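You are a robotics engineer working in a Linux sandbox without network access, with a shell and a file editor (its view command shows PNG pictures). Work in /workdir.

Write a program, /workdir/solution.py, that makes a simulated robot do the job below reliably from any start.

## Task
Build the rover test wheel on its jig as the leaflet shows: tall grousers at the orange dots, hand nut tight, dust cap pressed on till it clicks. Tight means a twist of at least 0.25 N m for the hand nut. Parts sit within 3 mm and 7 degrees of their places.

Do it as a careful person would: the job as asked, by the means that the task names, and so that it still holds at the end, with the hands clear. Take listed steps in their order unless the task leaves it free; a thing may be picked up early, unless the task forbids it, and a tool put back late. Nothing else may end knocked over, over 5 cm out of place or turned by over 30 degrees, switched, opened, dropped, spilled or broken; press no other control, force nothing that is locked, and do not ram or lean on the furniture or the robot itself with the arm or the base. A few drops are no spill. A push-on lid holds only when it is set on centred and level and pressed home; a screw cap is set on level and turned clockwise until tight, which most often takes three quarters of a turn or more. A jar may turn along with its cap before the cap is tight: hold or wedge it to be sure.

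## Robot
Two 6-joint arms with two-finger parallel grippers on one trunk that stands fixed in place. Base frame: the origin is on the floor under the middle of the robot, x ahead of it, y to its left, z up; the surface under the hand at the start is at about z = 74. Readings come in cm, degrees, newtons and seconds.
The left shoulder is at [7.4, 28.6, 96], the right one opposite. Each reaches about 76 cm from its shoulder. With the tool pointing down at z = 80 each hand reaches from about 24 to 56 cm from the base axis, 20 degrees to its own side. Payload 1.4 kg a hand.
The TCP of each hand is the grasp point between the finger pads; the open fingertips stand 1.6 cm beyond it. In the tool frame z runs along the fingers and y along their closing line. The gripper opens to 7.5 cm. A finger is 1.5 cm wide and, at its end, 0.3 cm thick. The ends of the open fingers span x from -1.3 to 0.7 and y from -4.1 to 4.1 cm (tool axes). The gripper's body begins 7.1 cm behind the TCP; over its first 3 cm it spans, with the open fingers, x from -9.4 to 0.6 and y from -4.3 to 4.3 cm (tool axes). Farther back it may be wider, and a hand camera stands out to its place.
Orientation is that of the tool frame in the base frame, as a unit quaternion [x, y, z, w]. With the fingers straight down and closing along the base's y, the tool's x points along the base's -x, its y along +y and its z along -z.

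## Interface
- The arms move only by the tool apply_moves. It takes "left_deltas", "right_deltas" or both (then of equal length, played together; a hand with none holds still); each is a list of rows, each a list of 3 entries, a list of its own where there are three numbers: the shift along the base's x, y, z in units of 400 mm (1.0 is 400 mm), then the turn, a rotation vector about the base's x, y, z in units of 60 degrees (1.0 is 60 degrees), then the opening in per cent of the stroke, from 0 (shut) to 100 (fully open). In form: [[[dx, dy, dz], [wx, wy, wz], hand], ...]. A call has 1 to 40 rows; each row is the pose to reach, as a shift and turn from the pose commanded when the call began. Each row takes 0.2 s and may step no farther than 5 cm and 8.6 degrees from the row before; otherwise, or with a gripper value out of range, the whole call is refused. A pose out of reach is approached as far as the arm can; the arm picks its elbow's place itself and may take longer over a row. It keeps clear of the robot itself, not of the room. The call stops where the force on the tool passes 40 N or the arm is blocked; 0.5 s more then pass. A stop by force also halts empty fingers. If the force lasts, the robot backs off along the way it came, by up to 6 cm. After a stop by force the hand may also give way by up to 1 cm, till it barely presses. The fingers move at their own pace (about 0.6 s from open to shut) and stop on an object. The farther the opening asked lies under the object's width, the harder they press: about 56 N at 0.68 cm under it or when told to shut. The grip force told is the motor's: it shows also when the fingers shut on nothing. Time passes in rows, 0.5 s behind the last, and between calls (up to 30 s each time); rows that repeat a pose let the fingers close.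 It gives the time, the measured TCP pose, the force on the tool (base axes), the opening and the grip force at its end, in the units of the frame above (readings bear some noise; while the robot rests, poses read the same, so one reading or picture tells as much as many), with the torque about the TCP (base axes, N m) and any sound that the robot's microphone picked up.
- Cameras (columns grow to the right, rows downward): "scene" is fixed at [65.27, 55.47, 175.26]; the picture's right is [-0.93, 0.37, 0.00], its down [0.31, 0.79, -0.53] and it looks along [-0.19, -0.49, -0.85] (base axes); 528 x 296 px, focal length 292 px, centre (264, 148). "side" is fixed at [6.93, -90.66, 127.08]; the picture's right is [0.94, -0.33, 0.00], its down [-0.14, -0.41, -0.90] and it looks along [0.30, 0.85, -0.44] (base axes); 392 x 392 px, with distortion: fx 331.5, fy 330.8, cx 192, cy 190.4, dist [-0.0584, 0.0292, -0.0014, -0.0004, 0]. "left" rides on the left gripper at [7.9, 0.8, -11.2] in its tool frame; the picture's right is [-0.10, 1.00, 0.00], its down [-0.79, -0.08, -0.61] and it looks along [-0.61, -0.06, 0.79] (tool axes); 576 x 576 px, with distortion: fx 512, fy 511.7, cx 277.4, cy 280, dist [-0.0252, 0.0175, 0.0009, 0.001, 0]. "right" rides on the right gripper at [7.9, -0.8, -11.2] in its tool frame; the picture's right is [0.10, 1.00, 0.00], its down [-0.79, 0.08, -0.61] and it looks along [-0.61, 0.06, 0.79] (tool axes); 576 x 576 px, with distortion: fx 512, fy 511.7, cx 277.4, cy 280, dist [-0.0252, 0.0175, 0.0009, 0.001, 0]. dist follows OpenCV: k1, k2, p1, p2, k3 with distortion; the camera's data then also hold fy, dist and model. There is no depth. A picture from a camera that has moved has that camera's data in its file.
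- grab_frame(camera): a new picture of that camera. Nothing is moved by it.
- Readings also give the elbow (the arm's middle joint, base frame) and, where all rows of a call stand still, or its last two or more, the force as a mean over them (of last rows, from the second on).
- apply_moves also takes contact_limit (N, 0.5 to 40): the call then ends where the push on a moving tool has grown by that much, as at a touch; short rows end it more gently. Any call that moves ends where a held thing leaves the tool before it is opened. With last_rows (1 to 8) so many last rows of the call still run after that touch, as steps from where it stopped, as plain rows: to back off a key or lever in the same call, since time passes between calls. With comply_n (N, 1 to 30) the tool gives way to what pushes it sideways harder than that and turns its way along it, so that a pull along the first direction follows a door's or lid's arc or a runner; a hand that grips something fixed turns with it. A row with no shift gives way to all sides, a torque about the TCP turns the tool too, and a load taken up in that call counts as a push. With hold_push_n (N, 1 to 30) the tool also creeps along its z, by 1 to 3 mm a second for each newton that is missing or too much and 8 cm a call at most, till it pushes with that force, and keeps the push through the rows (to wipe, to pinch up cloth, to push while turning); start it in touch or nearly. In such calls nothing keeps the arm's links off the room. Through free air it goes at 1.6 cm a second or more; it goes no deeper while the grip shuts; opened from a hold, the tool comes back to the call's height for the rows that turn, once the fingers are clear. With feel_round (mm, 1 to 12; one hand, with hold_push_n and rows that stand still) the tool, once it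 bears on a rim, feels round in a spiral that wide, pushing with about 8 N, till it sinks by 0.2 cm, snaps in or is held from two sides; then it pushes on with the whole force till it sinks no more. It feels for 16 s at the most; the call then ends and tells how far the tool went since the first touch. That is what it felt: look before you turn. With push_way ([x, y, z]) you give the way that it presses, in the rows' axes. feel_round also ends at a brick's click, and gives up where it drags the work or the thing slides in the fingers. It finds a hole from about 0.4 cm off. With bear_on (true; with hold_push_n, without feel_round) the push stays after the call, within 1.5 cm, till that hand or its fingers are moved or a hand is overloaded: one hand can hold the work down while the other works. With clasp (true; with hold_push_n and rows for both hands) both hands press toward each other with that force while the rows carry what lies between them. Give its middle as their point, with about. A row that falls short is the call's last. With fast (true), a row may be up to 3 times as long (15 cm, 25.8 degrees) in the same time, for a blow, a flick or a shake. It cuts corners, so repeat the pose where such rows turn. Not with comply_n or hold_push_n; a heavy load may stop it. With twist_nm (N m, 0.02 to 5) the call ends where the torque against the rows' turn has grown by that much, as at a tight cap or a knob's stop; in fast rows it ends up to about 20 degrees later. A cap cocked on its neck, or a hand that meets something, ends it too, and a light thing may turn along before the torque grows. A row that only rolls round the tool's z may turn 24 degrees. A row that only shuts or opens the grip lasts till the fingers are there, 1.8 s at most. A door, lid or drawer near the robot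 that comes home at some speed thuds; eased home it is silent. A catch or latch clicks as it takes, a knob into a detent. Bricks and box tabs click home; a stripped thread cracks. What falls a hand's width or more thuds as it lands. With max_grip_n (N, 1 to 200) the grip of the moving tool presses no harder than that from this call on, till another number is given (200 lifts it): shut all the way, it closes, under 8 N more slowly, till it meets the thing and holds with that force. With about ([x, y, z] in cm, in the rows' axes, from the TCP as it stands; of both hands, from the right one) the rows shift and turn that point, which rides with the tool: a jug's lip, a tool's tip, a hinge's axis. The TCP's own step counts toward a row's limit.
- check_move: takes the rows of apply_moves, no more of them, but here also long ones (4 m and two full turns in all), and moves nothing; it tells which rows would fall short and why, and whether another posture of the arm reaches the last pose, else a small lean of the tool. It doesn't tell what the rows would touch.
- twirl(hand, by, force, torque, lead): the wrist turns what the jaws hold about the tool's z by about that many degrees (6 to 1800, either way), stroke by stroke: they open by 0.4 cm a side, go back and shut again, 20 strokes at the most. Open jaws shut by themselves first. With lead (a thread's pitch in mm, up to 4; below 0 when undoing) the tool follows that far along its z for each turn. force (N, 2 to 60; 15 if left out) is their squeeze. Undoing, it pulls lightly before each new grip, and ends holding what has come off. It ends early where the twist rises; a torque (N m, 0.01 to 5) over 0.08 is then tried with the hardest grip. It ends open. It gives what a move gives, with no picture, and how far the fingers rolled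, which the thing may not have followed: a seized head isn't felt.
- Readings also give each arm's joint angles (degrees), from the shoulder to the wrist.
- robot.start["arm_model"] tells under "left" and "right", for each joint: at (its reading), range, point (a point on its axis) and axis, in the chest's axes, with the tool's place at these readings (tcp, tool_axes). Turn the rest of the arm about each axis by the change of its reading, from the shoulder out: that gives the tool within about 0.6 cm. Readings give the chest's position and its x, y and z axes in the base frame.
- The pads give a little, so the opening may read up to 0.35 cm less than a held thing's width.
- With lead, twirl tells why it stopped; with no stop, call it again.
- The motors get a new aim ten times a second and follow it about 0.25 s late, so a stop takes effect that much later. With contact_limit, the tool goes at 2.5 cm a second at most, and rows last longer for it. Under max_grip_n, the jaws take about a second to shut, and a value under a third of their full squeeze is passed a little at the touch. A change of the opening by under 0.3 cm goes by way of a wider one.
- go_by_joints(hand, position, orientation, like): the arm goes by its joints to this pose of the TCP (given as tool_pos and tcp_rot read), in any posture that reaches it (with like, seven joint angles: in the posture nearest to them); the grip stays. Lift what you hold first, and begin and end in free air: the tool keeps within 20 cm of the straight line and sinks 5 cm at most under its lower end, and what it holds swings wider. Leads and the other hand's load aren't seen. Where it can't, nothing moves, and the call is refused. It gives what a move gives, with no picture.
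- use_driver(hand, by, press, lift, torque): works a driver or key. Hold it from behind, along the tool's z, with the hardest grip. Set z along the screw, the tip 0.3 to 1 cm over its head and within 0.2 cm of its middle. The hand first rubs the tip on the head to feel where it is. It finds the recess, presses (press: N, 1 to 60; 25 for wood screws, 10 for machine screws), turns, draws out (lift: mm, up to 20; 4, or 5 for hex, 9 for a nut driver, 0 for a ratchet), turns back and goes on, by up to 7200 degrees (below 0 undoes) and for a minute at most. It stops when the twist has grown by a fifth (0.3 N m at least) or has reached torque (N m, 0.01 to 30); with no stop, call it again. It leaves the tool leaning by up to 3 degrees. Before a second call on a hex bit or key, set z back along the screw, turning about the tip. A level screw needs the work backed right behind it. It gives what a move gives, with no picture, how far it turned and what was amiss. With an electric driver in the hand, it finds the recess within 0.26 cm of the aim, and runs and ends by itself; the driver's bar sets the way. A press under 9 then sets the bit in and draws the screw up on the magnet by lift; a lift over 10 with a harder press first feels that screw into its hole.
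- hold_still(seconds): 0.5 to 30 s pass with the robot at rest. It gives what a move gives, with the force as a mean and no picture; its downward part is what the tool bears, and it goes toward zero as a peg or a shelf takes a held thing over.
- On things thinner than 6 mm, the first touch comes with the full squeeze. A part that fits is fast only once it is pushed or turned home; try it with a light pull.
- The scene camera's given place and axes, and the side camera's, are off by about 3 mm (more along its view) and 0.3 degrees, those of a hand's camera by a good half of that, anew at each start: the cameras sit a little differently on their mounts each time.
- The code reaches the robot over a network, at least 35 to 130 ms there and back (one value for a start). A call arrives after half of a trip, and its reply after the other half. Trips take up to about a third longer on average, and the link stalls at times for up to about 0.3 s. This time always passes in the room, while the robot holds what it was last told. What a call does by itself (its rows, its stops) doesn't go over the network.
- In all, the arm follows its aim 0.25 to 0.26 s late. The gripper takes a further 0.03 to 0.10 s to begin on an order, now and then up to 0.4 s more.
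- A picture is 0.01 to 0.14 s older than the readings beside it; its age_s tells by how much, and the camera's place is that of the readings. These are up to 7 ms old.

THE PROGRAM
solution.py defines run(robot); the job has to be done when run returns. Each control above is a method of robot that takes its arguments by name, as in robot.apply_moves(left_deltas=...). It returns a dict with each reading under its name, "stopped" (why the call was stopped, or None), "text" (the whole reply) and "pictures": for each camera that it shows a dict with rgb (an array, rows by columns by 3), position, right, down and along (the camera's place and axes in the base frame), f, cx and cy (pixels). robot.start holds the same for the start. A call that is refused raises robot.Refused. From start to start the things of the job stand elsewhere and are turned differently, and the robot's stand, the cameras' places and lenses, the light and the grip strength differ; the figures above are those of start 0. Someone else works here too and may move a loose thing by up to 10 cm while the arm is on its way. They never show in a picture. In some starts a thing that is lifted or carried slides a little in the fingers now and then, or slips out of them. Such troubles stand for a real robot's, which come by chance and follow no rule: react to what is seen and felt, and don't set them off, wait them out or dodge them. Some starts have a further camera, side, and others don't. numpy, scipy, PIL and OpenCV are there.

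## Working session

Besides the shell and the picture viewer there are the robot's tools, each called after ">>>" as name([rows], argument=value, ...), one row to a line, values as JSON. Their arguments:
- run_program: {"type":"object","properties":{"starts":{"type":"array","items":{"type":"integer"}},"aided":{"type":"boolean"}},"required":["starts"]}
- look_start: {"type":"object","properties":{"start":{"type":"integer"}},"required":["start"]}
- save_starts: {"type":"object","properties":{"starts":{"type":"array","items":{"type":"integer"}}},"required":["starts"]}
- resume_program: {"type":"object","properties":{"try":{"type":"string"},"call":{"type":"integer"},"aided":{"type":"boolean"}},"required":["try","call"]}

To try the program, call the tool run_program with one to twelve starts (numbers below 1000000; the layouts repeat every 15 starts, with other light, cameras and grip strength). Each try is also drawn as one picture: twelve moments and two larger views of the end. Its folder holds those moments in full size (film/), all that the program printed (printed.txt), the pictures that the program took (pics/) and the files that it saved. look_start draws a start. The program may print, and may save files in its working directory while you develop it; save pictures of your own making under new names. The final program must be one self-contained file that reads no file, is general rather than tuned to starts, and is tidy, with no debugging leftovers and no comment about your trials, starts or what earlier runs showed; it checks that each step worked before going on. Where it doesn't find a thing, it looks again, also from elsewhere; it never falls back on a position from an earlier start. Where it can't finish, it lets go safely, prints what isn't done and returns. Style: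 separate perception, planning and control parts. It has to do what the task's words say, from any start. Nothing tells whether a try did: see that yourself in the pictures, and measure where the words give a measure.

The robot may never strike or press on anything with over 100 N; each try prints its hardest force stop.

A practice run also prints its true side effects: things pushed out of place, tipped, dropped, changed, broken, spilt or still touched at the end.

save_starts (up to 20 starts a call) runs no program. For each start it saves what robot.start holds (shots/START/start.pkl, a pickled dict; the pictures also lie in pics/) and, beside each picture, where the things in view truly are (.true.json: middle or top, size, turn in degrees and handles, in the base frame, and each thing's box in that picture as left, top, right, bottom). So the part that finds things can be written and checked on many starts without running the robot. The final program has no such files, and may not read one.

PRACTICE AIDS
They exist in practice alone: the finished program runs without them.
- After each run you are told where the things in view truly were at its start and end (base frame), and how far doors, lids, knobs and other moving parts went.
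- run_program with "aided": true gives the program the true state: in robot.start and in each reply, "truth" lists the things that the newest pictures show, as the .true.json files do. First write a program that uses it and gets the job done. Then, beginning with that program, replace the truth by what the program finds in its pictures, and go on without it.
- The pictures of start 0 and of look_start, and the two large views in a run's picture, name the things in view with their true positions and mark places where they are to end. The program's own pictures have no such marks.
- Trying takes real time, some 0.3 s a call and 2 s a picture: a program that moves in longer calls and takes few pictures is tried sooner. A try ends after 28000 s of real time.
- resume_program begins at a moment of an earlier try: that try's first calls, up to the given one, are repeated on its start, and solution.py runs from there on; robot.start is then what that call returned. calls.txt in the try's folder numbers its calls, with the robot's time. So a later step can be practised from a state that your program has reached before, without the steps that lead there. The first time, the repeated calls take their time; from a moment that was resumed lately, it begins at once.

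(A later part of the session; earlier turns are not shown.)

```bash
cd /workdir && cat src/c_parts.py src/a_geometry.py
```

```text
# ======================================================================================
# Models: the parts
# ======================================================================================

TABLE_Z, MAT_Z = 74.0, 75.0


class Shape:
    """What a kind of part looks like and how much room it takes.

    Each edge is a pair: the picture feature that is higher on the edge's left, and points
    along the edge. A small part is also known by its outline, in its colour if it has one.
    """

    def __init__(self, name, solids, edges=(), outline=None, period=0.0, lying=(), weight=0.0, bore=None):
        self.name, self.solids, self.edges = name, solids, list(edges)
        self.outline, self.colour = outline, None if outline == "any" else outline
        self.period, self.weight, self.bore = period, weight, bore
        self.corners = np.vstack([solid.corners for solid in solids])
        self.low, self.high = self.corners.min(0), self.corners.max(0)
        self.middle = (self.low + self.high) / 2
        self.radius = norm(self.corners - self.middle, axis=1).max()
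        if period == 360:
            self.symmetries = turn(X, [0, 180])
        else:
            self.symmetries = turn(Z, np.arange(0, 360, period or 15))
        self.stances = [shift(z=-transform(pose, self.corners)[:, 2].min()) @ pose
                        for pose in (np.eye(4), *lying)]

    def stance_of(self, pose):
        """The number of the stance that is nearest to the pose."""
        ups = (pose @ self.symmetries)[:, 2, :3]
        return int(np.argmax([(ups @ stance[2, :3]).max() for stance in self.stances]))

    def turned_like(self, pose, like):
        """Of the poses in which the part looks as it does at this one, the nearest to another."""
        if not self.period:
            return pose @ turn(Z, yaw_of(inv(pose) @ like))
        return max(pose @ self.symmetries, key=lambda twin: np.trace(like[:3, :3].T @ twin[:3, :3]))

    def distance(self, points):
        return np.min([solid.distance(points) for solid in self.solids], axis=0)

    def hides(self, points, eye, margin):
        return np.any([solid.hides(points, eye, margin) for solid in self.solids], axis=0)


def pentagon_edges(apothem, z, count):
    half = apothem * math.tan(36 * RAD)
    return around(5, line((apothem, -half, z), (apothem, half, z), count))


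def pentagon(apothem, z):
    return apothem / math.cos(36 * RAD), z


def hole(edge):
    return edge * (1, 1, 1, -1, -1, -1)


def hoop(inner, outer, low, high, count):
    sector = Convex([(r * math.cos(a), r * math.sin(a), z) for r in (inner, outer)
                     for a in (0, 2 * math.pi / count) for z in (low, high)])
    return [sector.moved(turn(Z, 360 * k / count)) for k in range(count)]


def spokes(half_width, low, high, first):
    spoke = box((2.0, 7.7), (-half_width, half_width), (low, high))
    return [spoke.moved(turn(Z, first + 72 * k)) for k in range(5)]


def spoke_edges(half_width, z, first):
    sides = np.vstack([line((2.7, -half_width, z), (6.9, -half_width, z), 9),
                       line((6.9, half_width, z), (2.7, half_width, z), 9)])
    return around(5, moved_edge(turn(Z, first), sides))


DISC_TOP, COLLAR_TOP, SHAFT_TOP, STUD_TOP = 1.2, 4.0, 9.96, 13.8
DRUM_HEIGHT, DRUM_HUB = 6.0, 3.0
GROUSER_HALF, HEAD_THICKNESS, HEAD_WIDTH, BLADE_WIDTH = 2.775, 0.35, 1.4, 0.4


def jig_shape():
    rim, apothem, shoulder = 8.0, 1.39, SHAFT_TOP - 0.39
    corner = pentagon(apothem, 0)[0] * np.array([math.cos(36 * RAD), math.sin(36 * RAD)])
    solids = [prism([(rim, 0), (rim, DISC_TOP)], 48), prism([(2.5, DISC_TOP), (2.5, COLLAR_TOP)]),
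              prism([pentagon(apothem, COLLAR_TOP), pentagon(apothem, shoulder), pentagon(1.23, SHAFT_TOP)], 5),
              prism([(0.5, SHAFT_TOP), (0.5, STUD_TOP)], 12)]
    edges = [("any", arc(rim, DISC_TOP, 90)),
             ("bright", around(5, moved_edge(shift(x=6.2), arc(0.495, DISC_TOP + 0.24, 10)))),
             ("bright", arc(2.5, COLLAR_TOP, 40)),
             ("any", around(5, line((*corner, COLLAR_TOP), (*corner, shoulder), 8))),
             ("any", pentagon_edges(1.23, SHAFT_TOP, 5)), ("any", arc(0.4, STUD_TOP, 10))]
    return Shape("jig", solids, edges, period=72)


def holders_shape():
    """The row of slotted blocks on the mat, in the jig's frame."""
    near, far, half, z = -16.6, -14.4, 1.1, 1.37
    side = [(far, half), (near, half), (near, 0.3), (-15.3, 0.3), (-15.3, 0.8), (-14.7, 0.8)]
    top = side + [(x, -y) for x, y in side[::-1]]
    foot = [((far, half), (near, half)), ((near, half), (near, 0.3))]
    foot += [((a[0], -a[1]), (b[0], -b[1])) for a, b in foot]
    edge = np.vstack([line((*a, level), (*b, level), round(2.4 * math.dist(a, b)))
                      for level, pairs in ((z, zip(top, top[1:] + top[:1])), (0, foot)) for a, b in pairs])
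    places = [shift(y=sign * (10 + 5.5 * k)) for sign in (1, -1) for k in range(5)]
    return Shape("holders", [box((near, far), (-half, half), (0, z)).moved(place) for place in places],
                 [("any", np.vstack([moved_edge(place, edge) for place in places]))])


def drum_shape():
    outer, inner, z = 8.73, 7.6, DRUM_HEIGHT
    slot = [(outer, -0.25), (8.4, -0.25), (8.4, -0.75), (7.9, -0.75), (7.9, 0.75), (8.4, 0.75), (8.4, 0.25),
            (outer, 0.25)]
    slot_edges = [line((*a, z), (*b, z), n) for a, b, n in zip(slot, slot[1:], (1, 2, 2, 6, 2, 2, 1))]
    necks = [line((outer, -0.25, 0.6), (outer, -0.25, z), 5), line((outer, 0.25, z), (outer, 0.25, 0.6), 5)]
    solids = (hoop(inner + 0.1, outer, 0, z, 20) + spokes(0.7, z - 1, z, 0)
              + [prism([(2.48, z - DRUM_HUB), (2.48, z)])])
    edges = [("bright", around(10, *slot_edges, arc(outer, z, 10, 4, 32))), ("bright", spoke_edges(0.7, z, 0)),
             ("bright", around(5, arc(2.48, z, 3, 25, 47), line((-inner, -1, z), (-inner, 1, z), 5))),
             ("bright", hole(pentagon_edges(1.43, z, 5))), ("any", around(10, *necks)),
             ("warm", around(5, moved_edge(shift(x=6.8), arc(0.51, z, 12))))]
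    return Shape("wheel drum", solids, edges, period=72, weight=0.43)


def cover_shape():
    solids = hoop(7.55, 9.0, 0, 0.4, 20) + spokes(0.58, 0, 0.4, 36) + [prism([(2.38, 0), (2.38, 1.6)])]
    edges = [("any", arc(9.0, 0.4, 100)), ("any", around(5, arc(7.5, 0.4, 12, 26, -26))),
             ("any", spoke_edges(0.58, 0.4, 36)), ("any", arc(2.38, 1.6, 30)),
             ("any", hole(pentagon_edges(1.435, 1.6, 5)))]
    return Shape("wheel cover", solids, edges, period=72, weight=0.07)


def grouser_shape(name, length, colour):
    """A T-section: the back of its head is the plane x = 0, and its blade points along x."""
    def bar(back, front, width):
        ends = ((GROUSER_HALF, 0.1), (GROUSER_HALF - 0.16, 0.0))
        return Convex([(x, y * (width / 2 - cut), sign * z) for z, cut in ends for sign in (1, -1)
                       for x in (back + cut, front - cut) for y in (1, -1)])

    lean = math.degrees(math.atan2((HEAD_WIDTH - BLADE_WIDTH) / 2, length - HEAD_THICKNESS))
    solids = [bar(0, HEAD_THICKNESS, HEAD_WIDTH), bar(0.1, length, BLADE_WIDTH)]
    return Shape(name, solids, outline=colour, period=360, weight=0.01,
                 lying=(turn(Y, -90), turn(Y, lean) @ turn(X, 90)))


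def ring_shape(name, outline, radius, bore, height, chamfer, weight, boss=0.0):
    """A turned part with chamfered rims. Up to the height of its boss it is only half as wide."""
    solids = [prism([(radius - chamfer, boss), (radius, boss + chamfer),
                     (radius, height - chamfer), (radius - chamfer, height)], 40)]
    solids += [prism([(radius / 2, 0), (radius / 2, boss)], 12)] if boss else []
    edges = [("any", arc(radius - chamfer, height, round(24 * radius)))]
    edges += [("bright", hole(arc(bore, height, round(16 + 12 * bore))))] if bore else []
    return Shape(name, solids, edges, outline, weight=weight, bore=polygon(bore, height, 24) if bore else None)


def cap_shape():
    """A short tube under a shallow dome."""
    radius, eaves = 0.98, 1.4
    solids = [prism([(radius - 0.03, 0), (radius, 0.03), (radius, eaves), (0.75, 1.57), (0.4, 1.7)], 40)]
    return Shape("dust cap", solids, [("any", arc(radius, eaves, 30))], "yellow", weight=0.005)


JIG, HOLDERS, DRUM, COVER = jig_shape(), holders_shape(), drum_shape(), cover_shape()
TALL = grouser_shape("tall grouser", 3.0, "orange")
SHORT = grouser_shape("short grouser", 2.1, "blue")
SPACER = ring_shape("hub spacer", "yellow", 2.47, 1.815, 1.6, 0.03, 0.05)
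WASHER = ring_shape("washer", "any", 1.9, 0.68, 0.6, 0.045, 0.03)
NUT = ring_shape("hand nut", "red", 1.97, 0.53, 1.9, 0.035, 0.03, boss=0.55)
CAP = cap_shape()
GROUSERS = (TALL, SHORT)
WASHER_POST = 1.0

# Heights of the parts' feet over the jig's foot when the wheel is built.
SPACER_Z = COLLAR_TOP
DRUM_Z = SPACER_Z + SPACER.high[Z] + DRUM_HUB - DRUM_HEIGHT
COVER_Z = DRUM_Z + DRUM_HEIGHT
WASHER_Z = COVER_Z + COVER.high[Z]
NUT_Z = WASHER_Z + WASHER.high[Z]
CAP_Z = STUD_TOP - 0.9
THREAD_LENGTH, THREAD_PITCH = 0.85, 0.15
# A part that is measured to stand less than this over its seat is home.
SEATED = 0.35


def fingertips_shape():
    """The ends of the open fingers, in the tool frame, with the edges that the hand's camera sees."""
    y = STROKE / 2
    outline = [(0.7, y + 0.66, -1.25), (0.7, y + 0.24, 1.5), (0.55, y + 0.22, 1.66), (0.55, y + 0.02, 1.66),
               (-0.5, y, 1.66), (-1.85, y, 0.06), (-2.95, y, -1.25)]
    edge = np.vstack([line(a, b, n) for a, b, n in zip(outline, outline[1:], (20, 0, 5, 8, 10, 8))])
    edges = [("dark", edge), ("dark", hole(edge * (1, -1, 1, 1, -1, 1)))]
    return Shape("fingertips", [box((-1, 0), (-1, 1), (-6, -5))], edges)


FINGERTIPS = fingertips_shape()
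FINGERS = {sign: Shape("finger", solids) for sign, solids in FINGER_SOLIDS.items()}


class Seat:
    """A part's place in the jig's frame, and the way there from above.

    Over that place, `entry` is the height at which the part meets its guide, `clear` the height at
    which it may move sideways, and `drops` are the heights at which it may be let go. `play` is how
    far off it may be aimed.
    """

    def __init__(self, shape, pose, entry, clear, drops, play):
        self.shape, self.pose, self.play = shape, pose, play
        self.entry, self.clear, self.drops = entry, clear, drops


def axle_seat(shape, foot, entry, drops):
    return Seat(shape, shift(z=foot), entry - foot, STUD_TOP + 0.7 - foot, drops, 0.08 if entry == STUD_TOP else 0.2)


def slot_seat(shape, angle):
    pose = turn(Z, angle) @ shift(7.975, 0, DRUM_Z + 0.4 + GROUSER_HALF)
    return Seat(shape, pose, DRUM_HEIGHT - 0.4, DRUM_HEIGHT + 0.3, (2.4,), 0.08)


# The leaflet's steps. The drum's orange dots are on its spokes, which lie at multiples of 72 degrees.
STEPS = {SPACER: [axle_seat(SPACER, SPACER_Z, SHAFT_TOP, (0.1, 1.0, 2.0, 3.0))],
         DRUM: [axle_seat(DRUM, DRUM_Z, SHAFT_TOP + DRUM_HUB - DRUM_HEIGHT, (0.0,))],
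         TALL: [slot_seat(TALL, 72 * k) for k in range(5)],
         SHORT: [slot_seat(SHORT, 72 * k + 36) for k in range(5)],
         COVER: [axle_seat(COVER, COVER_Z, SHAFT_TOP, (0.0,))],
         WASHER: [axle_seat(WASHER, WASHER_Z, STUD_TOP, (0.8,))],
         NUT: [axle_seat(NUT, NUT_Z, STUD_TOP, (THREAD_LENGTH + 0.2,))],
         CAP: [axle_seat(CAP, CAP_Z, STUD_TOP, (0.2,))]}


class Thing:
    """A part at a pose. Once it is on the jig, `seat` is its place in the jig's frame."""

    def __init__(self, shape, pose, seat=None):
        self.shape, self.pose, self.seat = shape, pose, seat

    @property
    def middle(self):
        return transform(self.pose, [self.shape.middle])[0]

    def resembles(self, other):
        """Whether the other is a part of the same shape at about the same pose."""
        if other.shape is not self.shape or norm(other.middle - self.middle) > 2:
            return False
        return norm(offset(inv(other.pose) @ self.shape.turned_like(self.pose, other.pose))[3:]) < 12
"""Builds the rover test wheel on its jig.

The parts of this file: geometry, models, perception, planning, control and the task.
Lengths are in cm and angles in degrees; poses are 4x4 matrices in the base frame.
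"""
import contextlib
import itertools
import math
import re

import cv2
import numpy as np
from scipy.optimize import linear_sum_assignment
from scipy.spatial import ConvexHull
from scipy.spatial.transform import Rotation


class Trouble(Exception):
    """A step did not work out."""


# ======================================================================================
# Geometry
# ======================================================================================

X, Y, Z = 0, 1, 2
RAD = math.pi / 180
inv = np.linalg.inv
norm = np.linalg.norm


def shift(x=0.0, y=0.0, z=0.0):
    pose = np.eye(4)
    pose[:3, 3] = x, y, z
    return pose


def turn(axis, angle):
    """The turn about a coordinate axis; an array of angles gives an array of poses."""
    angle = np.asarray(angle, float) * RAD
    pose = np.tile(np.eye(4), angle.shape + (1, 1))
    i, j = (axis + 1) % 3, (axis + 2) % 3
    pose[..., i, i] = pose[..., j, j] = np.cos(angle)
    pose[..., j, i] = np.sin(angle)
    pose[..., i, j] = -np.sin(angle)
    return pose


def pose_from(rotation, position):
    pose = shift(*position)
    pose[:3, :3] = rotation
    return pose


def nudge(vector):
    """The pose of a shift and a rotation vector."""
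    return pose_from(Rotation.from_rotvec(vector[3:], degrees=True).as_matrix(), vector[:3])


def offset(pose):
    """The shift and the rotation vector of a pose."""
    return np.r_[pose[:3, 3], Rotation.from_matrix(pose[:3, :3]).as_rotvec(degrees=True)]


def transform(pose, points):
    return np.asarray(points) @ np.swapaxes(pose[..., :3, :3], -1, -2) + pose[..., None, :3, 3]


def skew(v):
    return np.array([[0, -v[2], v[1]], [v[2], 0, -v[0]], [-v[1], v[0], 0]])


def adjoint(pose):
    """Carries a nudge in the pose's own frame over to its parent's frame."""
    rotation = pose[:3, :3]
    return np.block([[rotation, skew(pose[:3, 3]) @ rotation * RAD], [np.zeros((3, 3)), rotation]])


def unit(vectors):
    return vectors / np.maximum(norm(vectors, axis=-1, keepdims=True), 1e-9)


def wrap(angle, period=360.0):
    return (angle + period / 2) % period - period / 2


def yaw_of(pose):
    return math.degrees(math.atan2(pose[1, 0], pose[0, 0]))


def tilt_of(pose):
    return math.degrees(math.acos(np.clip(pose[2, 2], -1, 1)))


def distance(a, b):
    return float(norm(a[:3, 3] - b[:3, 3]))


def blend(a, b, share):
    """The pose that lies the given share of the way from a to b."""
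    return a @ nudge(share * offset(inv(a) @ b))


class Convex:
    """A convex solid, given by its corners."""

    def __init__(self, corners):
        self.corners = np.array(corners, float)
        self.planes = np.unique(ConvexHull(self.corners).equations.round(4), axis=0)

    def distance(self, points):
        return (points @ self.planes[:, :3].T + self.planes[:, 3]).max(-1)

    def hides(self, points, eye, margin):
        """Which points lie behind or in the solid, grown by the margin, as seen from the eye."""
        height = points @ self.planes[:, :3].T + self.planes[:, 3] - margin
        rate = (eye - points) @ self.planes[:, :3].T
        crossing = -height / np.where(np.abs(rate) < 1e-9, 1e-9, rate)
        enters = np.where(rate < 0, crossing, 0).max(1)
        leaves = np.where(rate >= 0, crossing, 1).min(1)
        return np.maximum(enters, 0) < np.minimum(leaves, 1)

    def moved(self, pose):
        return Convex(transform(pose, self.corners))


def box(xs, ys, zs):
    return Convex(list(itertools.product(xs, ys, zs)))


def polygon(radius, z, count):
    """The corners of a regular polygon, one of whose sides faces along x."""
    angles = (np.arange(count) + 0.5) * 2 * math.pi / count
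    return np.c_[radius * np.cos(angles), radius * np.sin(angles), np.full(count, z)]


def prism(levels, count=24):
    """A solid through regular polygons, each given as (radius, z)."""
    return Convex(np.vstack([polygon(radius, z, count) for radius, z in levels]))


def line(a, b, count):
    """Points along an edge, each with the edge's direction."""
    a, b = np.array(a, float), np.array(b, float)
    shares = (np.arange(count) + 1) / (count + 1)
    return np.c_[a + shares[:, None] * (b - a), np.tile(unit(b - a), (count, 1))]


def arc(radius, z, count, start=0.0, end=360.0):
    """Points along an arc about the z axis, each with the arc's direction."""
    angles = (start + (end - start) * (np.arange(count) + 0.5) / count) * RAD
    way = np.sign(end - start)
    cos, sin = np.cos(angles), np.sin(angles)
    return np.c_[radius * cos, radius * sin, np.full(count, z), -way * sin, way * cos, 0 * angles]


def moved_edge(pose, edge):
    return np.c_[transform(pose, edge[:, :3]), edge[:, 3:6] @ pose[:3, :3].T]


def around(count, *edges):
    """The edges, repeated evenly round the z axis."""
    return np.vstack([moved_edge(turn(Z, 360 * k / count), np.vstack(edges)) for k in range(count)])
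```

```bash
cd /workdir && cat src/d_vision.py; cat dev.py devtail.py ed.py
```

```text
# ======================================================================================
# Perception: pictures and model fitting
# ======================================================================================

# Colour contrasts that do not change with shading, as weights of red, green and blue.
CONTRASTS = {"warm": (1, -0.5, -0.5), "orange": (1, -0.5, -0.5), "red": (1, -0.5, -0.5),
             "yellow": (0.5, 0.5, -1), "blue": (-1, 0, 1), "green": (-0.5, 1, -0.5)}
# Lowest hue, highest hue and lowest saturation of the parts' colours.
HUES = {"red": (-15, 12, 0.35), "orange": (12, 38, 0.4), "yellow": (39, 72, 0.33), "blue": (203, 240, 0.42)}


class View:
    """A picture, with the pose of its camera and the things that are known to block the sight."""

    def __init__(self, picture):
        self.image = cv2.GaussianBlur(np.asarray(picture["rgb"], np.float32), (0, 0), 0.6)
        axes = Rotation.from_matrix(np.c_[picture["right"], picture["down"], picture["along"]])
        self.pose = pose_from(axes.as_matrix(), picture["position"])
        self.focal = np.array([picture["f"], picture.get("fy", picture["f"])])
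        self.centre = np.array([picture["cx"], picture["cy"]])
        self.lens = np.array(picture.get("dist", np.zeros(5)), float)
        self.size = np.array(self.image.shape[1::-1])
        self.hand, self.last_row = [], self.size[1]
        self.features = {"any": self.image / math.sqrt(3)}

    def project(self, points):
        local = transform(inv(self.pose), points)
        x, y = np.moveaxis(np.clip(local[..., :2] / np.maximum(local[..., 2:], 0.5), -3, 3), -1, 0)
        k1, k2, p1, p2, k3 = self.lens
        r = np.minimum(x * x + y * y, 1.0)
        gain = 1 + r * (k1 + r * (k2 + r * k3))
        return np.stack([x * gain + 2 * p1 * x * y + p2 * (r + 2 * x * x),
                         y * gain + 2 * p2 * x * y + p1 * (r + 2 * y * y)], -1) * self.focal + self.centre

    def point_at(self, pixel, z):
        """Where the ray through a pixel meets the level z."""
        flat = cv2.undistortPoints(((pixel - self.centre) / self.focal).reshape(1, 1, 2), np.eye(3), self.lens)
        ray = self.pose[:3, :3] @ np.append(flat, 1)
        return self.pose[:3, 3] + ray * (z - self.pose[2, 3]) / min(ray[2], -0.01)

    def contains(self, pixels, border=0.0):
        return ((pixels >= border) & (pixels <= np.array([self.size[0], self.last_row]) - 1 - border)).all(-1)

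    def feature(self, name):
        if name not in self.features:
            if name in ("bright", "dark"):
                self.features[name] = self.image.mean(2) * (1 if name == "bright" else -1)
            else:
                self.features[name] = 300 * (self.image @ np.float32(CONTRASTS[name])) / (self.image.sum(2) + 30)
        return self.features[name]

    def coloured(self, colour, strictness=1.0):
        if "hsv" not in self.features:
            self.features["hsv"] = cv2.cvtColor(self.image, cv2.COLOR_RGB2HSV)
        hue, saturation, value = np.moveaxis(self.features["hsv"], -1, 0)
        low, high, least = HUES[colour]
        return ((hue - low) % 360 < high - low) & (saturation > least * strictness) & (value * saturation > 14 * strictness)

    def outlines(self, thing):
        return [cv2.convexHull(self.project(transform(thing.pose, solid.corners)).astype(np.float32))[:, 0]
                for solid in thing.shape.solids]

    def covered(self, things, margin=0):
        """The pixels that the things cover."""
        mask = np.zeros(self.image.shape[:2], np.uint8)
        for thing in things:
            paint(mask, self.outlines(thing))
        return cv2.dilate(mask, np.ones((2 * margin + 1,) * 2, np.uint8)) > 0

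    def blocked(self, things=()):
        mask = self.covered([*self.hand, *things], 4)
        mask[self.last_row:] = True
        return mask

    def sample(self, image, pixels):
        pixels = pixels.astype(np.float32)
        return cv2.remap(np.asarray(image, np.float32), pixels[..., 0], pixels[..., 1], cv2.INTER_LINEAR)

    def find_edges(self, feature, pixels, normals, radius):
        """How far along its normal from each pixel the likeliest edge lies; NaN if there is none."""
        steps = np.arange(-radius - 1, radius + 1.01, 0.5)
        profile = self.sample(self.feature(feature), pixels[:, None] + steps[:, None] * normals[:, None])
        slope = profile[:, :-2] - profile[:, 2:]
        slope = norm(slope, axis=2) if slope.ndim == 3 else slope
        before, here, after, steps = slope[:, :-2], slope[:, 1:-1], slope[:, 2:], steps[2:-2]
        peak = (here >= before) & (here > after) & (here > 2.5)
        score = peak * np.sqrt(np.abs(here)) * np.exp(-(steps / radius) ** 2)
        best = np.arange(len(pixels)), score.argmax(1)
        curve = np.minimum(before[best] - 2 * here[best] + after[best], -1e-6)
        return np.where(score[best] > 0, steps[best[1]] + (before[best] - after[best]) / (4 * curve), np.nan)


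def paint(mask, outlines, origin=0.0):
    for outline in outlines:
        cv2.fillConvexPoly(mask, np.round((outline - origin) * 16).astype(np.int32), 1, cv2.LINE_8, 4)
    return mask


def silhouette(view, thing, spacing=3.0):
    """Points along the outline of a thing as the view sees it, in the thing's frame."""
    pixels = [view.project(transform(thing.pose, s.corners)).astype(np.float32) for s in thing.shape.solids]
    hulls = [cv2.convexHull(p, clockwise=True, returnPoints=False)[:, 0] for p in pixels]
    points = []
    for k, (solid, hull) in enumerate(zip(thing.shape.solids, hulls)):
        ends = np.append(hull, hull[0])
        along = np.append(0, np.cumsum(norm(np.diff(pixels[k][ends], axis=0), axis=1)))
        marks = np.linspace(0, along[-1], int(np.clip(along[-1] / spacing, 12, 160)), endpoint=False) + 0.3
        side = np.minimum(np.searchsorted(along, marks), len(hull)) - 1
        share = ((marks - along[side]) / np.maximum(np.diff(along)[side], 1e-6))[:, None]
        a, b = ends[side], ends[side + 1]
        outside = np.ones(len(marks), bool)
        for other, other_hull in zip(pixels[:k] + pixels[k + 1:], hulls[:k] + hulls[k + 1:]):
            outside &= [cv2.pointPolygonTest(other[other_hull], tuple(map(float, p)), True) < -0.5
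                        for p in pixels[k][a] * (1 - share) + pixels[k][b] * share]
        start, step = solid.corners[a], solid.corners[b] - solid.corners[a]
        points.append(np.c_[start + share * step, unit(step)][outside])
    return np.vstack(points)


def in_sight(view, thing, points, blockers, margin):
    """Which of the points, given in the thing's frame, no blocker hides."""
    points, eye = transform(thing.pose, points), view.pose[:3, 3]
    free = np.ones(len(points), bool)
    for blocker in blockers:
        ways, to_middle = unit(points - eye), blocker.middle - eye
        near = norm(np.cross(ways, to_middle), axis=1) < blocker.shape.radius + margin
        if near.any():
            back = inv(blocker.pose)
            free[near] &= ~blocker.shape.hides(transform(back, points[near]), transform(back, [eye])[0], margin)
    return free


def match_edges(view, thing, blockers, radius):
    """Model points that should show, the pixels where their edges were found, and the normals."""
    edges = [(feature, edge[in_sight(view, thing, edge[:, :3], [thing], -0.03)])
             for feature, edge in thing.shape.edges]
    if thing.shape.outline:
        edges.append((thing.shape.outline, silhouette(view, thing)))
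    features = np.concatenate([np.full(len(edge), feature) for feature, edge in edges])
    edge = np.vstack([edge for _, edge in edges])
    pixels = view.project(transform(thing.pose, edge[:, :3]))
    ways = unit(view.project(transform(thing.pose, edge[:, :3] + 0.02 * edge[:, 3:])) - pixels)
    normals = np.c_[-ways[:, 1], ways[:, 0]]
    shows = view.contains(pixels, radius + 2)
    shows[shows] = in_sight(view, thing, edge[shows, :3], blockers, 0.06 + 0.02 * radius)
    steps = np.full(len(edge), np.nan)
    for feature in np.unique(features[shows]):
        some = shows & (features == feature)
        steps[some] = view.find_edges(feature, pixels[some], normals[some], radius)
    found = pixels + steps[:, None] * normals
    tinted = np.isin(features, list(CONTRASTS)) & ~np.isnan(steps)
    if radius <= 3 and tinted.any():
        # A colour's contrast is blurred and mostly ends a little inside the part; the plain picture puts it right.
        finer = view.find_edges("any", found[tinted] + 0.5 * normals[tinted], normals[tinted], 2.5)
        found[tinted] += np.nan_to_num(finer + 0.75)[:, None] * normals[tinted]
    signed = np.isin(features, ["bright", "dark"])
    return edge[shows, :3], found[shows], normals[shows], signed[shows], shows.sum() / max(len(shows), 1)


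class Fit:
    """The pose at which a shape's edges lie best on those of a picture.

    `spread` is the covariance of the first guess and `information` what the picture adds, both
    for nudges in the part's frame. `seen` is the share of its edges that should show, and
    `support` the share of those that was found.
    """

    PIXEL_NOISE, EDGE_BIAS = 0.8, 0.35

    def __init__(self, view, shape, guess, spread, others=(), radii=(8, 5, 3, 2, 2), start=None):
        self.shape, self.pose, self.guess = shape, guess if start is None else start, guess
        self.support = self.seen = self.count = self.error = 0.0
        self.information, self.bias = np.zeros((6, 6)), 0.0
        self.prior = np.diag(np.full(7, self.EDGE_BIAS ** -2))
        self.prior[:6, :6] = inv(spread)
        for radius in radii:
            thing = Thing(shape, self.pose)
            points, found, normals, signed, self.seen = match_edges(view, thing, [*view.hand, *others], radius)
            good = ~np.isnan(found[:, 0])
            if good.sum() < 12:
                self.support = self.count = 0.0
                return
            for _ in range(3):
                errors = self.improve(view, points[good], found[good], normals[good], signed[good], radius)
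            self.count = float((np.abs(errors) < 1.0).sum())
            self.support, self.error = self.count / len(points), float(np.median(np.abs(errors)))

    def improve(self, view, points, found, normals, signed, radius):
        errors = ((view.project(transform(self.pose, points)) - found) * normals).sum(1) + self.bias * signed
        relative = inv(view.pose) @ self.pose
        local = transform(relative, points)
        pull = normals * view.focal / local[:, 2:]
        pull = np.c_[pull, -(pull * local[:, :2]).sum(1) / local[:, 2]] @ relative[:3, :3]
        rows = np.c_[pull, np.cross(points, pull) * RAD, signed]
        scale = max(0.5, radius / 4)
        weights = 1 / (1 + (errors / scale) ** 2) / max(self.PIXEL_NOISE, scale) ** 2
        normal = rows.T @ (rows * weights[:, None])
        away = np.append(offset(inv(self.guess) @ self.pose), self.bias)
        step = -np.linalg.solve(normal + self.prior, rows.T @ (errors * weights) + self.prior @ away)
        self.pose, self.bias = self.pose @ nudge(step[:6]), self.bias + step[6]
        self.information = normal[:6, :6] - np.outer(normal[6, :6], normal[6, :6]) / (normal + self.prior)[6, 6]
        return errors


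def persist(view, fit, spread, others, good):
    """The best of this fit and of new ones begun round about it, till one has good support."""
    random = np.random.default_rng(0)
    for _ in range(30):
        if fit.support >= good or fit.seen < 0.1:
            break
        start = fit.pose @ nudge(random.normal(0, (0.7, 0.7, 0.7, 1.5, 1.5, 2.0)))
        other = Fit(view, fit.shape, fit.guess, spread, others, (14, 10, 7, 5, 3, 2, 2), start)
        fit = max(fit, other, key=lambda option: option.count * option.support)
    return fit


def spread_of(sigmas, frame=np.eye(4)):
    """The covariance of independent nudges along the axes of a frame, given in the part's frame."""
    carry = adjoint(frame)
    return carry @ np.diag(np.square(sigmas)) @ carry.T


def level_spread(shape, pose, across, up, tilt, yaw):
    """The same for nudges along the base's axes, about the middle of the part."""
    return spread_of((across, across, up, tilt, tilt, yaw), pose_from(pose[:3, :3].T, shape.middle))


# ======================================================================================
# Perception: finding parts
# ======================================================================================

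class Chart:
    """A grid of points over a rectangle of the bench."""

    def __init__(self, xs, ys, step=0.25):
        self.step, self.origin = step, np.array([xs[0], ys[0]])
        self.points = np.stack(np.meshgrid(np.arange(*xs, step), np.arange(*ys, step)), -1)

    def pixels(self, view, z):
        return view.project(np.dstack([self.points, np.full(self.points.shape[:2], z)]))

    def cell(self, position):
        return tuple(np.round((np.asarray(position)[..., :2] - self.origin) / self.step).astype(int).T[::-1])


def plan_view(shape, yaw, step):
    """A part seen from straight above, and the band around it."""
    half = int((shape.high[X] + 1.2) / step)
    outlines = [cv2.convexHull(np.float32(transform(turn(Z, yaw), solid.corners)[:, :2] / step))[:, 0]
                for solid in shape.solids]
    inside = paint(np.zeros((2 * half + 1,) * 2, np.uint8), outlines, -half)
    if shape is WASHER:
        cv2.circle(inside, (half, half), round(0.5 / step), 0, -1)
    band = cv2.dilate(inside, cv2.getStructuringElement(cv2.MORPH_ELLIPSE, (2 * round(0.9 / step) + 1,) * 2))
    return np.float32(inside), np.float32(band - inside)


def guess_flat(view, shape, chart, floor, others=(), count=3):
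    """Likely poses of a part that is known by its top face, with their scores, best first."""
    feature, top = {JIG: (view.feature("blue"), DISC_TOP), DRUM: (view.feature("bright"), DRUM_HEIGHT),
                    COVER: (-view.image[..., 1], 0.4), WASHER: (view.image[..., 0], 0.6)}[shape]
    pixels = chart.pixels(view, floor + top)
    valid = np.float32(view.sample(~view.blocked(others), pixels) > 0.99)
    values = view.sample(feature, pixels) * valid

    def total(image, template):
        return cv2.filter2D(image, -1, template, borderType=cv2.BORDER_CONSTANT)

    yaws = np.arange(0, shape.period, 6) if shape in (DRUM, COVER) else [0.0]
    scores = []
    for yaw in yaws:
        inside, band = plan_view(shape, yaw, chart.step)
        counts = [np.maximum(total(valid, template), 1) for template in (inside, band)]
        means = [total(values, template) / n for template, n in zip((inside, band), counts)]
        scatter = sum(total(values ** 2, t) / n - m ** 2 for t, n, m in zip((inside, band), counts, means))
        share = np.minimum(counts[0] / inside.sum(), counts[1] / band.sum())
        contrast = means[0] - means[1]
        scores.append(contrast / np.sqrt(np.abs(contrast ** 2 + 2 * scatter) + 100) * np.sqrt(share) * (share > 0.3))
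    best, which = np.max(scores, 0), np.argmax(scores, 0)
    guesses = []
    for _ in range(count):
        cell = np.unravel_index(best.argmax(), best.shape)
        guesses.append((float(best[cell]), shift(*chart.points[cell], floor) @ turn(Z, yaws[which[cell]])))
        best[norm(chart.points - chart.points[cell], axis=2) < 2.0] = -1
    return [guess for guess in guesses if guess[0] > 0.25]


def colour_field(view, colour, hiding, others=()):
    """1 where the colour shows, -1 where it does not, and 0 where it is faint or hidden.

    The colour counts for nothing on the `hiding` things, and its lack for nothing on the others.
    """
    lacking = ~view.coloured(colour, 0.55) & ~view.blocked(others)
    return (np.float32(view.coloured(colour)) - lacking) * ~view.blocked(hiding)


def agreement(view, field, thing):
    """The shares of a thing's outline that show its colour and that show another."""
    outlines = view.outlines(thing)
    area = cv2.contourArea(cv2.convexHull(np.vstack(outlines)))
    mask = paint(np.zeros(field.shape, np.uint8), outlines)
    whole = view.contains(np.vstack(outlines)).all()
    if thing.shape.bore is not None:
        bore = np.float32(view.project(transform(thing.pose, thing.shape.bore)))
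        mask -= mask & paint(np.zeros_like(mask), [bore])
        area -= cv2.contourArea(bore)
    values = field[mask > 0]
    area = max(len(values) if whole else area, 1)
    return (values > 0).sum() / area, (values < 0).sum() / area


def guess_coloured(view, shapes, field, blob, floors, count):
    """Poses of the shapes, at rest on any of the floors, whose outlines cover a blob best."""
    rows, columns = np.nonzero(blob)
    pixel = np.array([columns.mean(), rows.mean()])
    depth = norm(view.point_at(pixel, floors[0] + 2) - view.pose[:3, 3])
    scale, half = min(1.0, 10 * depth / view.focal[0]), 64
    warp = np.c_[np.eye(2) * scale, half - scale * pixel]
    patch = cv2.warpAffine(np.where(blob, field, np.minimum(field, 0)), warp, (2 * half,) * 2)
    guesses = []
    for shape in shapes:
        for floor, stance, yaw in itertools.product(floors, shape.stances, np.arange(0, max(shape.period, 1), 15)):
            pose = shift(z=floor) @ turn(Z, yaw) @ stance
            middle = Thing(shape, pose).middle
            thing = Thing(shape, shift(*(view.point_at(pixel, middle[Z]) - middle)) @ pose)
            outlines = [(outline - pixel) * scale + half for outline in view.outlines(thing)]
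            corner = np.floor(np.vstack(outlines).min(0))
            size = np.ceil(np.vstack(outlines).max(0) - corner).astype(int) + 1
            if size.max() < 2 * half:
                template = np.float32(paint(np.zeros(size[::-1], np.uint8), outlines, corner))
                if shape is SPACER:
                    template *= 0.8
                _, score, _, place = cv2.minMaxLoc(cv2.matchTemplate(patch, template, cv2.TM_CCORR))
                moved = view.point_at(pixel + (place - corner) / scale, middle[Z])
                guesses.append((score, Thing(shape, shift(*(moved - middle)) @ pose)))
    return [thing for _, thing in sorted(guesses, key=lambda guess: -guess[0])[:count]]
import glob,pickle,sys
def source(parts='abcdefghij'):
    return ''.join(open(f).read() for f in sorted(glob.glob('/workdir/src/*.py')) if f.split('/')[-1][0] in parts)
def load(g,parts='abcdefghij'):
    open('/tmp/_all.py','w').write(source(parts)); exec(compile(source(parts),'/tmp/_all.py','exec'),g)
    g['np'].set_printoptions(precision=2,suppress=True,linewidth=170)
def start(s): return pickle.load(open(f'/workdir/shots/{s}/start.pkl','rb'))
def overlay(g,view,things,size=400,pad=10,others=(),box=None):
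    import numpy as np, cv2
    P=[];F=[]
    for t in things:
        pts,found,n,sg,seen=g['match_edges'](view,t,[*view.hand,*others],2)
        u=view.project(g['transform'](t.pose,pts)); P.append(u); F.append(np.nan_to_num(np.linalg.norm(found-u,axis=1),nan=9)<1)
    P=np.vstack(P) if P else np.zeros((0,2)); F=np.concatenate(F) if F else []
    if box is not None: c,h=np.array(box[:2],float),box[2]
    elif len(P): c=(P.min(0)+P.max(0))/2; h=(P.max(0)-P.min(0)).max()/2+pad
    else: c,h=np.array([288,288.]),288
    z=size/(2*h); M=np.array([[z,0,size/2-z*c[0]],[0,z,size/2-z*c[1]]])
    im=cv2.warpAffine((255*(np.clip(view.image[:,:,::-1],0,255)/255)**.8).astype('uint8'),M,(size,size),flags=cv2.INTER_CUBIC)
    for u,f in zip(P,F): cv2.circle(im,tuple(np.round((M@np.r_[u,1])*16).astype(int).tolist()),16,(0,255,0) if f else (255,0,255),-1,cv2.LINE_AA,4)
    return im
def build(main=None):
    s=source()
    if main is None: s=s.replace('def run(robot):','def main(robot):')
    else: s=s.replace('def run(robot):','def _run(robot):')+'\n'+open(main).read()
    open('/workdir/solution.py','w').write(s+open('/workdir/devtail.py').read())
class Done(BaseException): pass
class Replay:
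    """plays a recorded run back"""
    class Refused(Exception): pass
    def __init__(s,run,upto=10**9):
        s.start,s.log=pickle.load(open(f'/workdir/runs/{run}/log.pkl','rb')); s.k=0; s.upto=upto
        s.pics=[f for f in sorted(glob.glob(f'/workdir/runs/{run}/pics/*.png'),key=lambda f:int(f.split('/')[-1].split('_')[0])) if not f.split('/')[-1].startswith('000_')]; s.p=0
    def __getattr__(s,name):
        def call(**kw):
            import cv2,copy
            if s.k>=min(len(s.log),s.upto): raise Done()
            n,k,r=s.log[s.k]
            if n!=name: print('replay diverges at',s.k,n,name); raise Done()
            s.k+=1; r=copy.deepcopy(r)
            for c,p in r['pictures'].items():
                assert c in s.pics[s.p]; p['rgb']=cv2.imread(s.pics[s.p])[:,:,::-1].copy(); s.p+=1
            return r
        return call
def load_dev(g,main=None):
    s=source().replace('def run(robot):','def main(robot):' if main is None else 'def _run(robot):')+('\n'+open(main).read() if main else '')+open('/workdir/devtail.py').read()
    open('/tmp/_all.py','w').write(s); g['ECHO']=True; exec(compile(s,'/tmp/_all.py','exec'),g)
def truth(s):
    import json
    T={}
    for f in glob.glob(f'/workdir/shots/{s%15}/pics/*.true.json'):
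        for t in json.load(open(f))['things']: T[(t['name'],tuple(t['centre']))]=t
    return list(T.values())
class Fake:
    """kinematic stand-in: no physics, start pictures only"""
    class Refused(Exception): pass
    def __init__(s,g,st): s.g=g; s.start=st; s.r=dict(st); s.t=0; s.rows=0
    def apply_moves(s,**kw):
        g=s.g; np=g['np']; R=g['Rotation']
        for side in ('left','right'):
            rows=kw.get(side+'_deltas')
            if rows:
                P=np.array([[0,0,0]]+[r[0] for r in rows])*40; W=R.from_rotvec(np.array([[0,0,0]]+[r[1] for r in rows])*60,degrees=True)
                assert len(rows)<=40 and np.linalg.norm(np.diff(P,axis=0),axis=1).max()<=5 and np.degrees((W[1:]*W[:-1].inv()).magnitude()).max()<=8.6,(np.diff(P,axis=0),np.degrees((W[1:]*W[:-1].inv()).magnitude()))
                s.r[side+'_tool_pos']=list(s.r[side+'_tool_pos']+P[-1]); s.r[side+'_tcp_rot']=list((W[-1]*R.from_quat(s.r[side+'_tcp_rot'])).as_quat()); s.r[side+'_grip_width']=rows[-1][2]*.075
                s.t+=.2*len(rows)+.6
        return dict(s.r,stopped=None,text='',time=s.t,pictures={})
    def grab_frame(s,camera): return dict(pictures={camera:s.start['pictures'][camera]},text='',stopped=None)
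def restore(g,start,L):
    """bench, eyes, view and held part of a saved look"""
    S={s.name:s for s in g['STEPS']}
    cal=g['Calibration'](start,L['jig']); cal.state,cal.covariance,cal.seen_at=L['cal'][0].copy(),L['cal'][1].copy(),dict(L['cal'][2])
    b=g['Bench'](L['jig']); T=lambda t:g['Thing'](S[t[0]],t[1].copy(),t[2])
    b.mounted=[T(t) for t in L['mounted']]; b.loose=[T(t) for t in L['loose']]
    v=g['HandView'](L['picture'],L['side'],L['joints'],L['camera'],L['opening'],L['load']); v.set_tool(L['tool'])
    return g['Eyes'](cal,b),v,L['held'] and T(L['held'])
def looks(run): return pickle.load(open(f'/workdir/runs/{run}/looks.pkl','rb'))


# ---------------------------------------------------------------- development only
import pickle, time, traceback
np.set_printoptions(precision=2, suppress=True, linewidth=170)
LOG = []
def note(*a):
    s = ' '.join(f'{x:.2f}' if isinstance(x, float) else str(x) for x in a)
    s = f'[{len(LOG)} t{LOG[-1][2].get("time", 0) if LOG else 0:.0f} cpu{time.process_time():.0f}] ' + s
    if globals().get('ECHO'): print(s)
    else: open('notes.txt', 'a').write(s + '\n')
class Logged:
    def __init__(s, robot):
        s.robot, s.start, s.Refused, s.t = robot, robot.start, robot.Refused, 0
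    def __getattr__(s, name):
        def call(**kw):
            r = getattr(s.robot, name)(**kw); s.t = r.get('time', s.t)
            slim = dict(r, time=s.t, pictures={c: {k: v for k, v in p.items() if k != 'rgb'} for c, p in r.get('pictures', {}).items()})
            LOG.append((name, kw, slim))
            if r.get('stopped') or 'out of reach' in r['text']: note('STOP', r.get('stopped'), [l for l in r['text'].split('\n') if 'out of reach' in l][:1])
            snd = [l for l in r['text'].split('\n') if any(w in l for w in ('sound', 'heard', 'click', 'thud', 'crack'))]
            if snd: note('SOUND', snd)
            return r
        return call
def truly(job, arm, goal):
    T = job.link.readings.get('truth')
    if not T: return
    sh = arm.held.shape; mine = transform(arm.tool @ arm.held.pose, [sh.middle])[0]; want = transform(goal, [sh.middle])[0]
    t = [t for t in T if sh.name in t['name']]
    if not t: return
    t = min(t, key=lambda t: norm(mine - t['centre'])); j = job.bench.jig.pose[:3, 3]
    hub = np.array([min((45.5, 50.5, 55.5), key=lambda x: abs(x - j[0])), min((-6.8, -1.8, 3.2, 8.2), key=lambda y: abs(y - j[1])), 75])
    rel = (t['centre'] - hub) - (mine - j)
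    if sh in GROUSERS:
        d = [t for t in T if t['name'] == 'wheel drum']
        if not d: return
        a = d[0]['yaw'] + 18; a += 36 * round(wrap(math.degrees(math.atan2(*(want - j)[1::-1])) - a) / 36)
        rel = (t['centre'] - transform(shift(*d[0]['centre'][:2], 75) @ turn(Z, a), [(7.975 + sh.middle[0], 0, want[2] - 75)])[0]) - (mine - want)
    note('  TRUE-mine', goal[:3, :3].T @ rel, 'z', t['centre'][2], 'tilt', t['tilt'], 'cam', unit(goal[:3, :3].T @ (mine - (arm.tool @ arm.camera)[:3, 3])))
SNAPS = {}
def snapshot(job):
    th = lambda t: t and (t.shape.name, t.pose.copy(), t.seat)
    c, b = job.calibration, job.bench
    SNAPS[len(LOG)] = dict(cal=(c.state.copy(), c.covariance.copy(), dict(c.seen_at)), mounted=[th(t) for t in b.mounted], loose=[th(t) for t in b.loose],
        empty={s.name: [STEPS[s].index(x) for x in v] for s, v in job.empty.items()},
        arms=[(a.command, a.aim, a.ways, a.camera, a.asked_opening, th(a.held), a.bearing) for a in job.arms])
def resumed(robot, run, call):
    start, _ = pickle.load(open(f'/workdir/runs/{run}/log.pkl', 'rb')); snap = pickle.load(open(f'/workdir/runs/{run}/snaps.pkl', 'rb'))[call]
    now, robot.start = robot.start, start
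    job = Job(robot); job.link.readings.update(now)
    S = {s.name: s for s in STEPS}; T = lambda t: t and Thing(S[t[0]], t[1].copy(), t[2])
    c, b = job.calibration, job.bench
    c.state, c.covariance, c.seen_at = snap['cal']
    b.mounted, b.loose = [T(t) for t in snap['mounted']], [T(t) for t in snap['loose']]
    job.eyes.reseat(); job.empty = {S[n]: [STEPS[S[n]][k] for k in v] for n, v in snap['empty'].items()}
    for a, v in zip(job.arms, snap['arms']):
        a.command, a.aim, a.ways, a.camera, a.asked_opening, held, a.bearing = v; a.held = T(held)
    return job
def hooked(pick):
    def call(job, move):
        snapshot(job); note('snap', len(LOG)); r = pick(job, move); snapshot(job); return r
    return call
Job.pick = hooked(Job.pick)
def run(robot):
    logged = Logged(robot)
    try: main(logged)
    except Exception: print(traceback.format_exc()[-900:]); note(traceback.format_exc())
    finally:
        if not globals().get('ECHO'): pickle.dump((logged.start, LOG), open('log.pkl', 'wb')); pickle.dump(SNAPS, open('snaps.pkl', 'wb'))
def edit(p,*pairs):
    p='/workdir/src/'+[f for f in sorted(__import__('os').listdir('/workdir/src')) if f.startswith(p)][0]
    s=open(p).read()
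    for a,b in pairs:
        if isinstance(a,tuple): i=s.index(a[0]); j=s.index(a[1],i) if a[1] else len(s); s=s[:i]+b+s[j:]; continue
        assert s.count(a)==1,(p,a,s.count(a))
        s=s.replace(a,b)
    open(p,'w').write(s)
```

```bash
cd /workdir && grep -h " err " runs/015_start1/notes.txt runs/015_start8/notes.txt runs/015_start3/notes.txt runs/015_start5/notes.txt | awk '{print $NF}' | sort | uniq -c; cat dry2.py; cat jigfits.py | head -30
```

```text
     10 None
     20 cover
     98 drum
import sys
sys.argv=['x']; exec(open('/workdir/dry.py').read().split("if __name__")[0])
ECHO=False; note=lambda *a:print(*a) if 'TROUBLE' in str(a[0]) else None
Eyes.sight_kind=lambda s,v,shape,near=None: s.bench.find(shape)
Eyes.sight_held=lambda *a:True; Eyes.sight_wheel=lambda *a:None; Eyes.sight_holders=lambda *a:None; Eyes.sight_seated=lambda *a:0.0
so=Arm.set_opening
W=[0]
def set_opening(s,o,**k): so(s,o or W[0],**k)
Arm.set_opening=set_opening
pk=Job.pick
def pick(s,m): W[0]=m.grip.width; pk(s,m)
Job.pick=pick
fo=Arm.follow; N=[0]
def follow(s,rows,opening=None,trust=1.0,**k):
    if 'twist_nm' in k:
        N[0]+=1
        if N[0]%6==0: fo(s,rows[:3]); raise Stopped('twist')
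    fo(s,rows,opening,trust,**k)
Arm.follow=follow
Arm.twist=lambda s,p: (N.append(0),0.1 if N[0]%6 else .1*(len(N)%9))[1]
pr=Arm.press; S=[0]
Arm.press=lambda s,f:(pr(s,f),f>10 and s.link.sounds.append("snap"))[0]
for s in (0,1):
    job=make(s); t0=time.process_time()
    try:
        job.survey=lambda *a,**k:None; job.build(); job.withdraw(); print(job.report())
    except Trouble as e: print(e)
    print(s,job.link.robot.t,time.process_time()-t0)
import dev,pickle,warnings,time,tile,sys; warnings.simplefilter('ignore')
dev.load_dev(globals())
FITS=[]; learn=Calibration.learn
def lrn(s,view,fit,*a): FITS.append(fit); learn(s,view,fit,*a)
Calibration.learn=lrn
for run in sys.argv[1:]:
    st,LL=dev.looks(run); out=[]
    for L in LL[:4]+LL[8:12]:
        e,v,h=dev.restore(globals(),st,L); FITS.clear(); ok=e.sight_jig(v)
        out.append('%d%s:%s'%(L['k'],L['side'][0],'%.2f/%.2f'%(FITS[0].support,FITS[0].seen) if ok else 'NO'))
    print(run,*out)
```

```bash
cd /workdir && grep -B3 " err .*None" runs/015_start1/notes.txt runs/015_start8/notes.txt runs/015_start3/notes.txt runs/015_start5/notes.txt | grep -E "wheel|None" | cut -c1-150; cat dry.py
```

```text
runs/015_start1/notes.txt:[42 t108 cpu30]   err [-0.    0.11 -0.08 -0.15  0.43  0.03] None
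runs/015_start1/notes.txt:[58 t136 cpu32]   err [-0.08 -0.04 -0.14 -0.09 -0.06 -0.2 ] None
runs/015_start1/notes.txt:[271 t546 cpu76]   err [-0.16 -0.04 -0.24 -0.43  0.63 -0.61] None
runs/015_start8/notes.txt:[42 t111 cpu30]   err [-0.15  0.08 -0.42  0.19  0.43 -0.15] None
runs/015_start8/notes.txt:[60 t148 cpu34]   err [ 0.22 -0.16 -0.21  0.16 -0.65  0.02] None
runs/015_start8/notes.txt:[62 t151 cpu34]   err [-0.12  0.13  0.1   0.14  0.08 -0.16] None
runs/015_start3/notes.txt:[43 t118 cpu31]   err [-0.12  0.07 -0.24 -0.08  0.56 -0.53] None
runs/015_start3/notes.txt:[66 t160 cpu34]   err [-0.01 -0.03 -0.13 -0.23 -0.2   0.02] None
runs/015_start5/notes.txt:[60 t179 cpu57]   err [-0.11 -0.04 -0.45 -0.1   1.01  0.09] None
runs/015_start5/notes.txt:[78 t216 cpu59]   err [ 0.06 -0.01 -0.13  0.21 -0.54 -0.05] None
# plan-only dry run on true layouts
import dev,sys,time
dev.load_dev(globals())
NAMES={'hub spacer':SPACER,'wheel drum':DRUM,'tall grouser':TALL,'short grouser':SHORT,'wheel cover':COVER,'thick washer':WASHER,'hand nut':NUT,'dust cap':CAP}
def true_things(s):
    L=[]
    for t in dev.truth(s):
        sh=NAMES.get(t['name'])
        if not sh: continue
        c=np.array(t['centre']); yaw=t['yaw']+(18 if sh is DRUM else 90 if sh is COVER else 0); st=0
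        if sh in GROUSERS and c[2]<76: st=2 if c[2]<74.8 else 1
        if st==1: yaw+=90
        P=turn(Z,yaw)@sh.stances[st]; m=transform(P,[sh.middle])[0]
        floor=76 if sh is WASHER else 74 if t['foot_top_z'][0]<74.5 else 75
        L.append(Thing(sh,shift(c[0]-m[0],c[1]-m[1],floor)@P))
    return L
def make(s):
    job=Job(dev.Fake(globals(),dev.start(s)))
    w=[t for t in dev.truth(s) if t['name']=='thick washer'][0]['centre']
    job.calibration.state[Calibration.JIG]=w[0]-7.5,w[1]+18.5,0; job.eyes.reseat()
    job.bench.loose=true_things(s); return job
if __name__=='__main__':
  for s in map(int,sys.argv[1:]):
    job=make(s); out=[]; t0=time.process_time()
    for shape in STEPS:
        n=0
        while job.empty[shape]:
            try: m=job.planner.next_transfer(job.empty[shape])
            except Trouble as e: out.append('FAIL '+str(e)); job.empty[shape].pop(); continue
            job.bench.loose.remove(m.source.thing); tool=m.target.pose@m.put
            out.append('%s%s%s:%.1f/%.0f'%(m.arm.side[0].upper(),shape.name.split()[0][0]+shape.name.split()[-1][:2],'' if m.target.seat else '*',m.cost,math.degrees(math.asin(tool[2,0]))))
            if m.target.seat:
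                seat=m.target.seat; job.bench.mounted.append(Thing(shape,job.bench.jig.pose@seat.pose,seat.pose)); job.empty[shape].remove(seat)
            else: job.bench.loose.append(Thing(shape,tool@inv(m.grip.pose)))
            n+=1
            if n>15: out.append('LOOP'); break
    print(s,job.bench.jig.pose[:2,3],'%.0fs'%(time.process_time()-t0),' '.join(out),flush=True)
```

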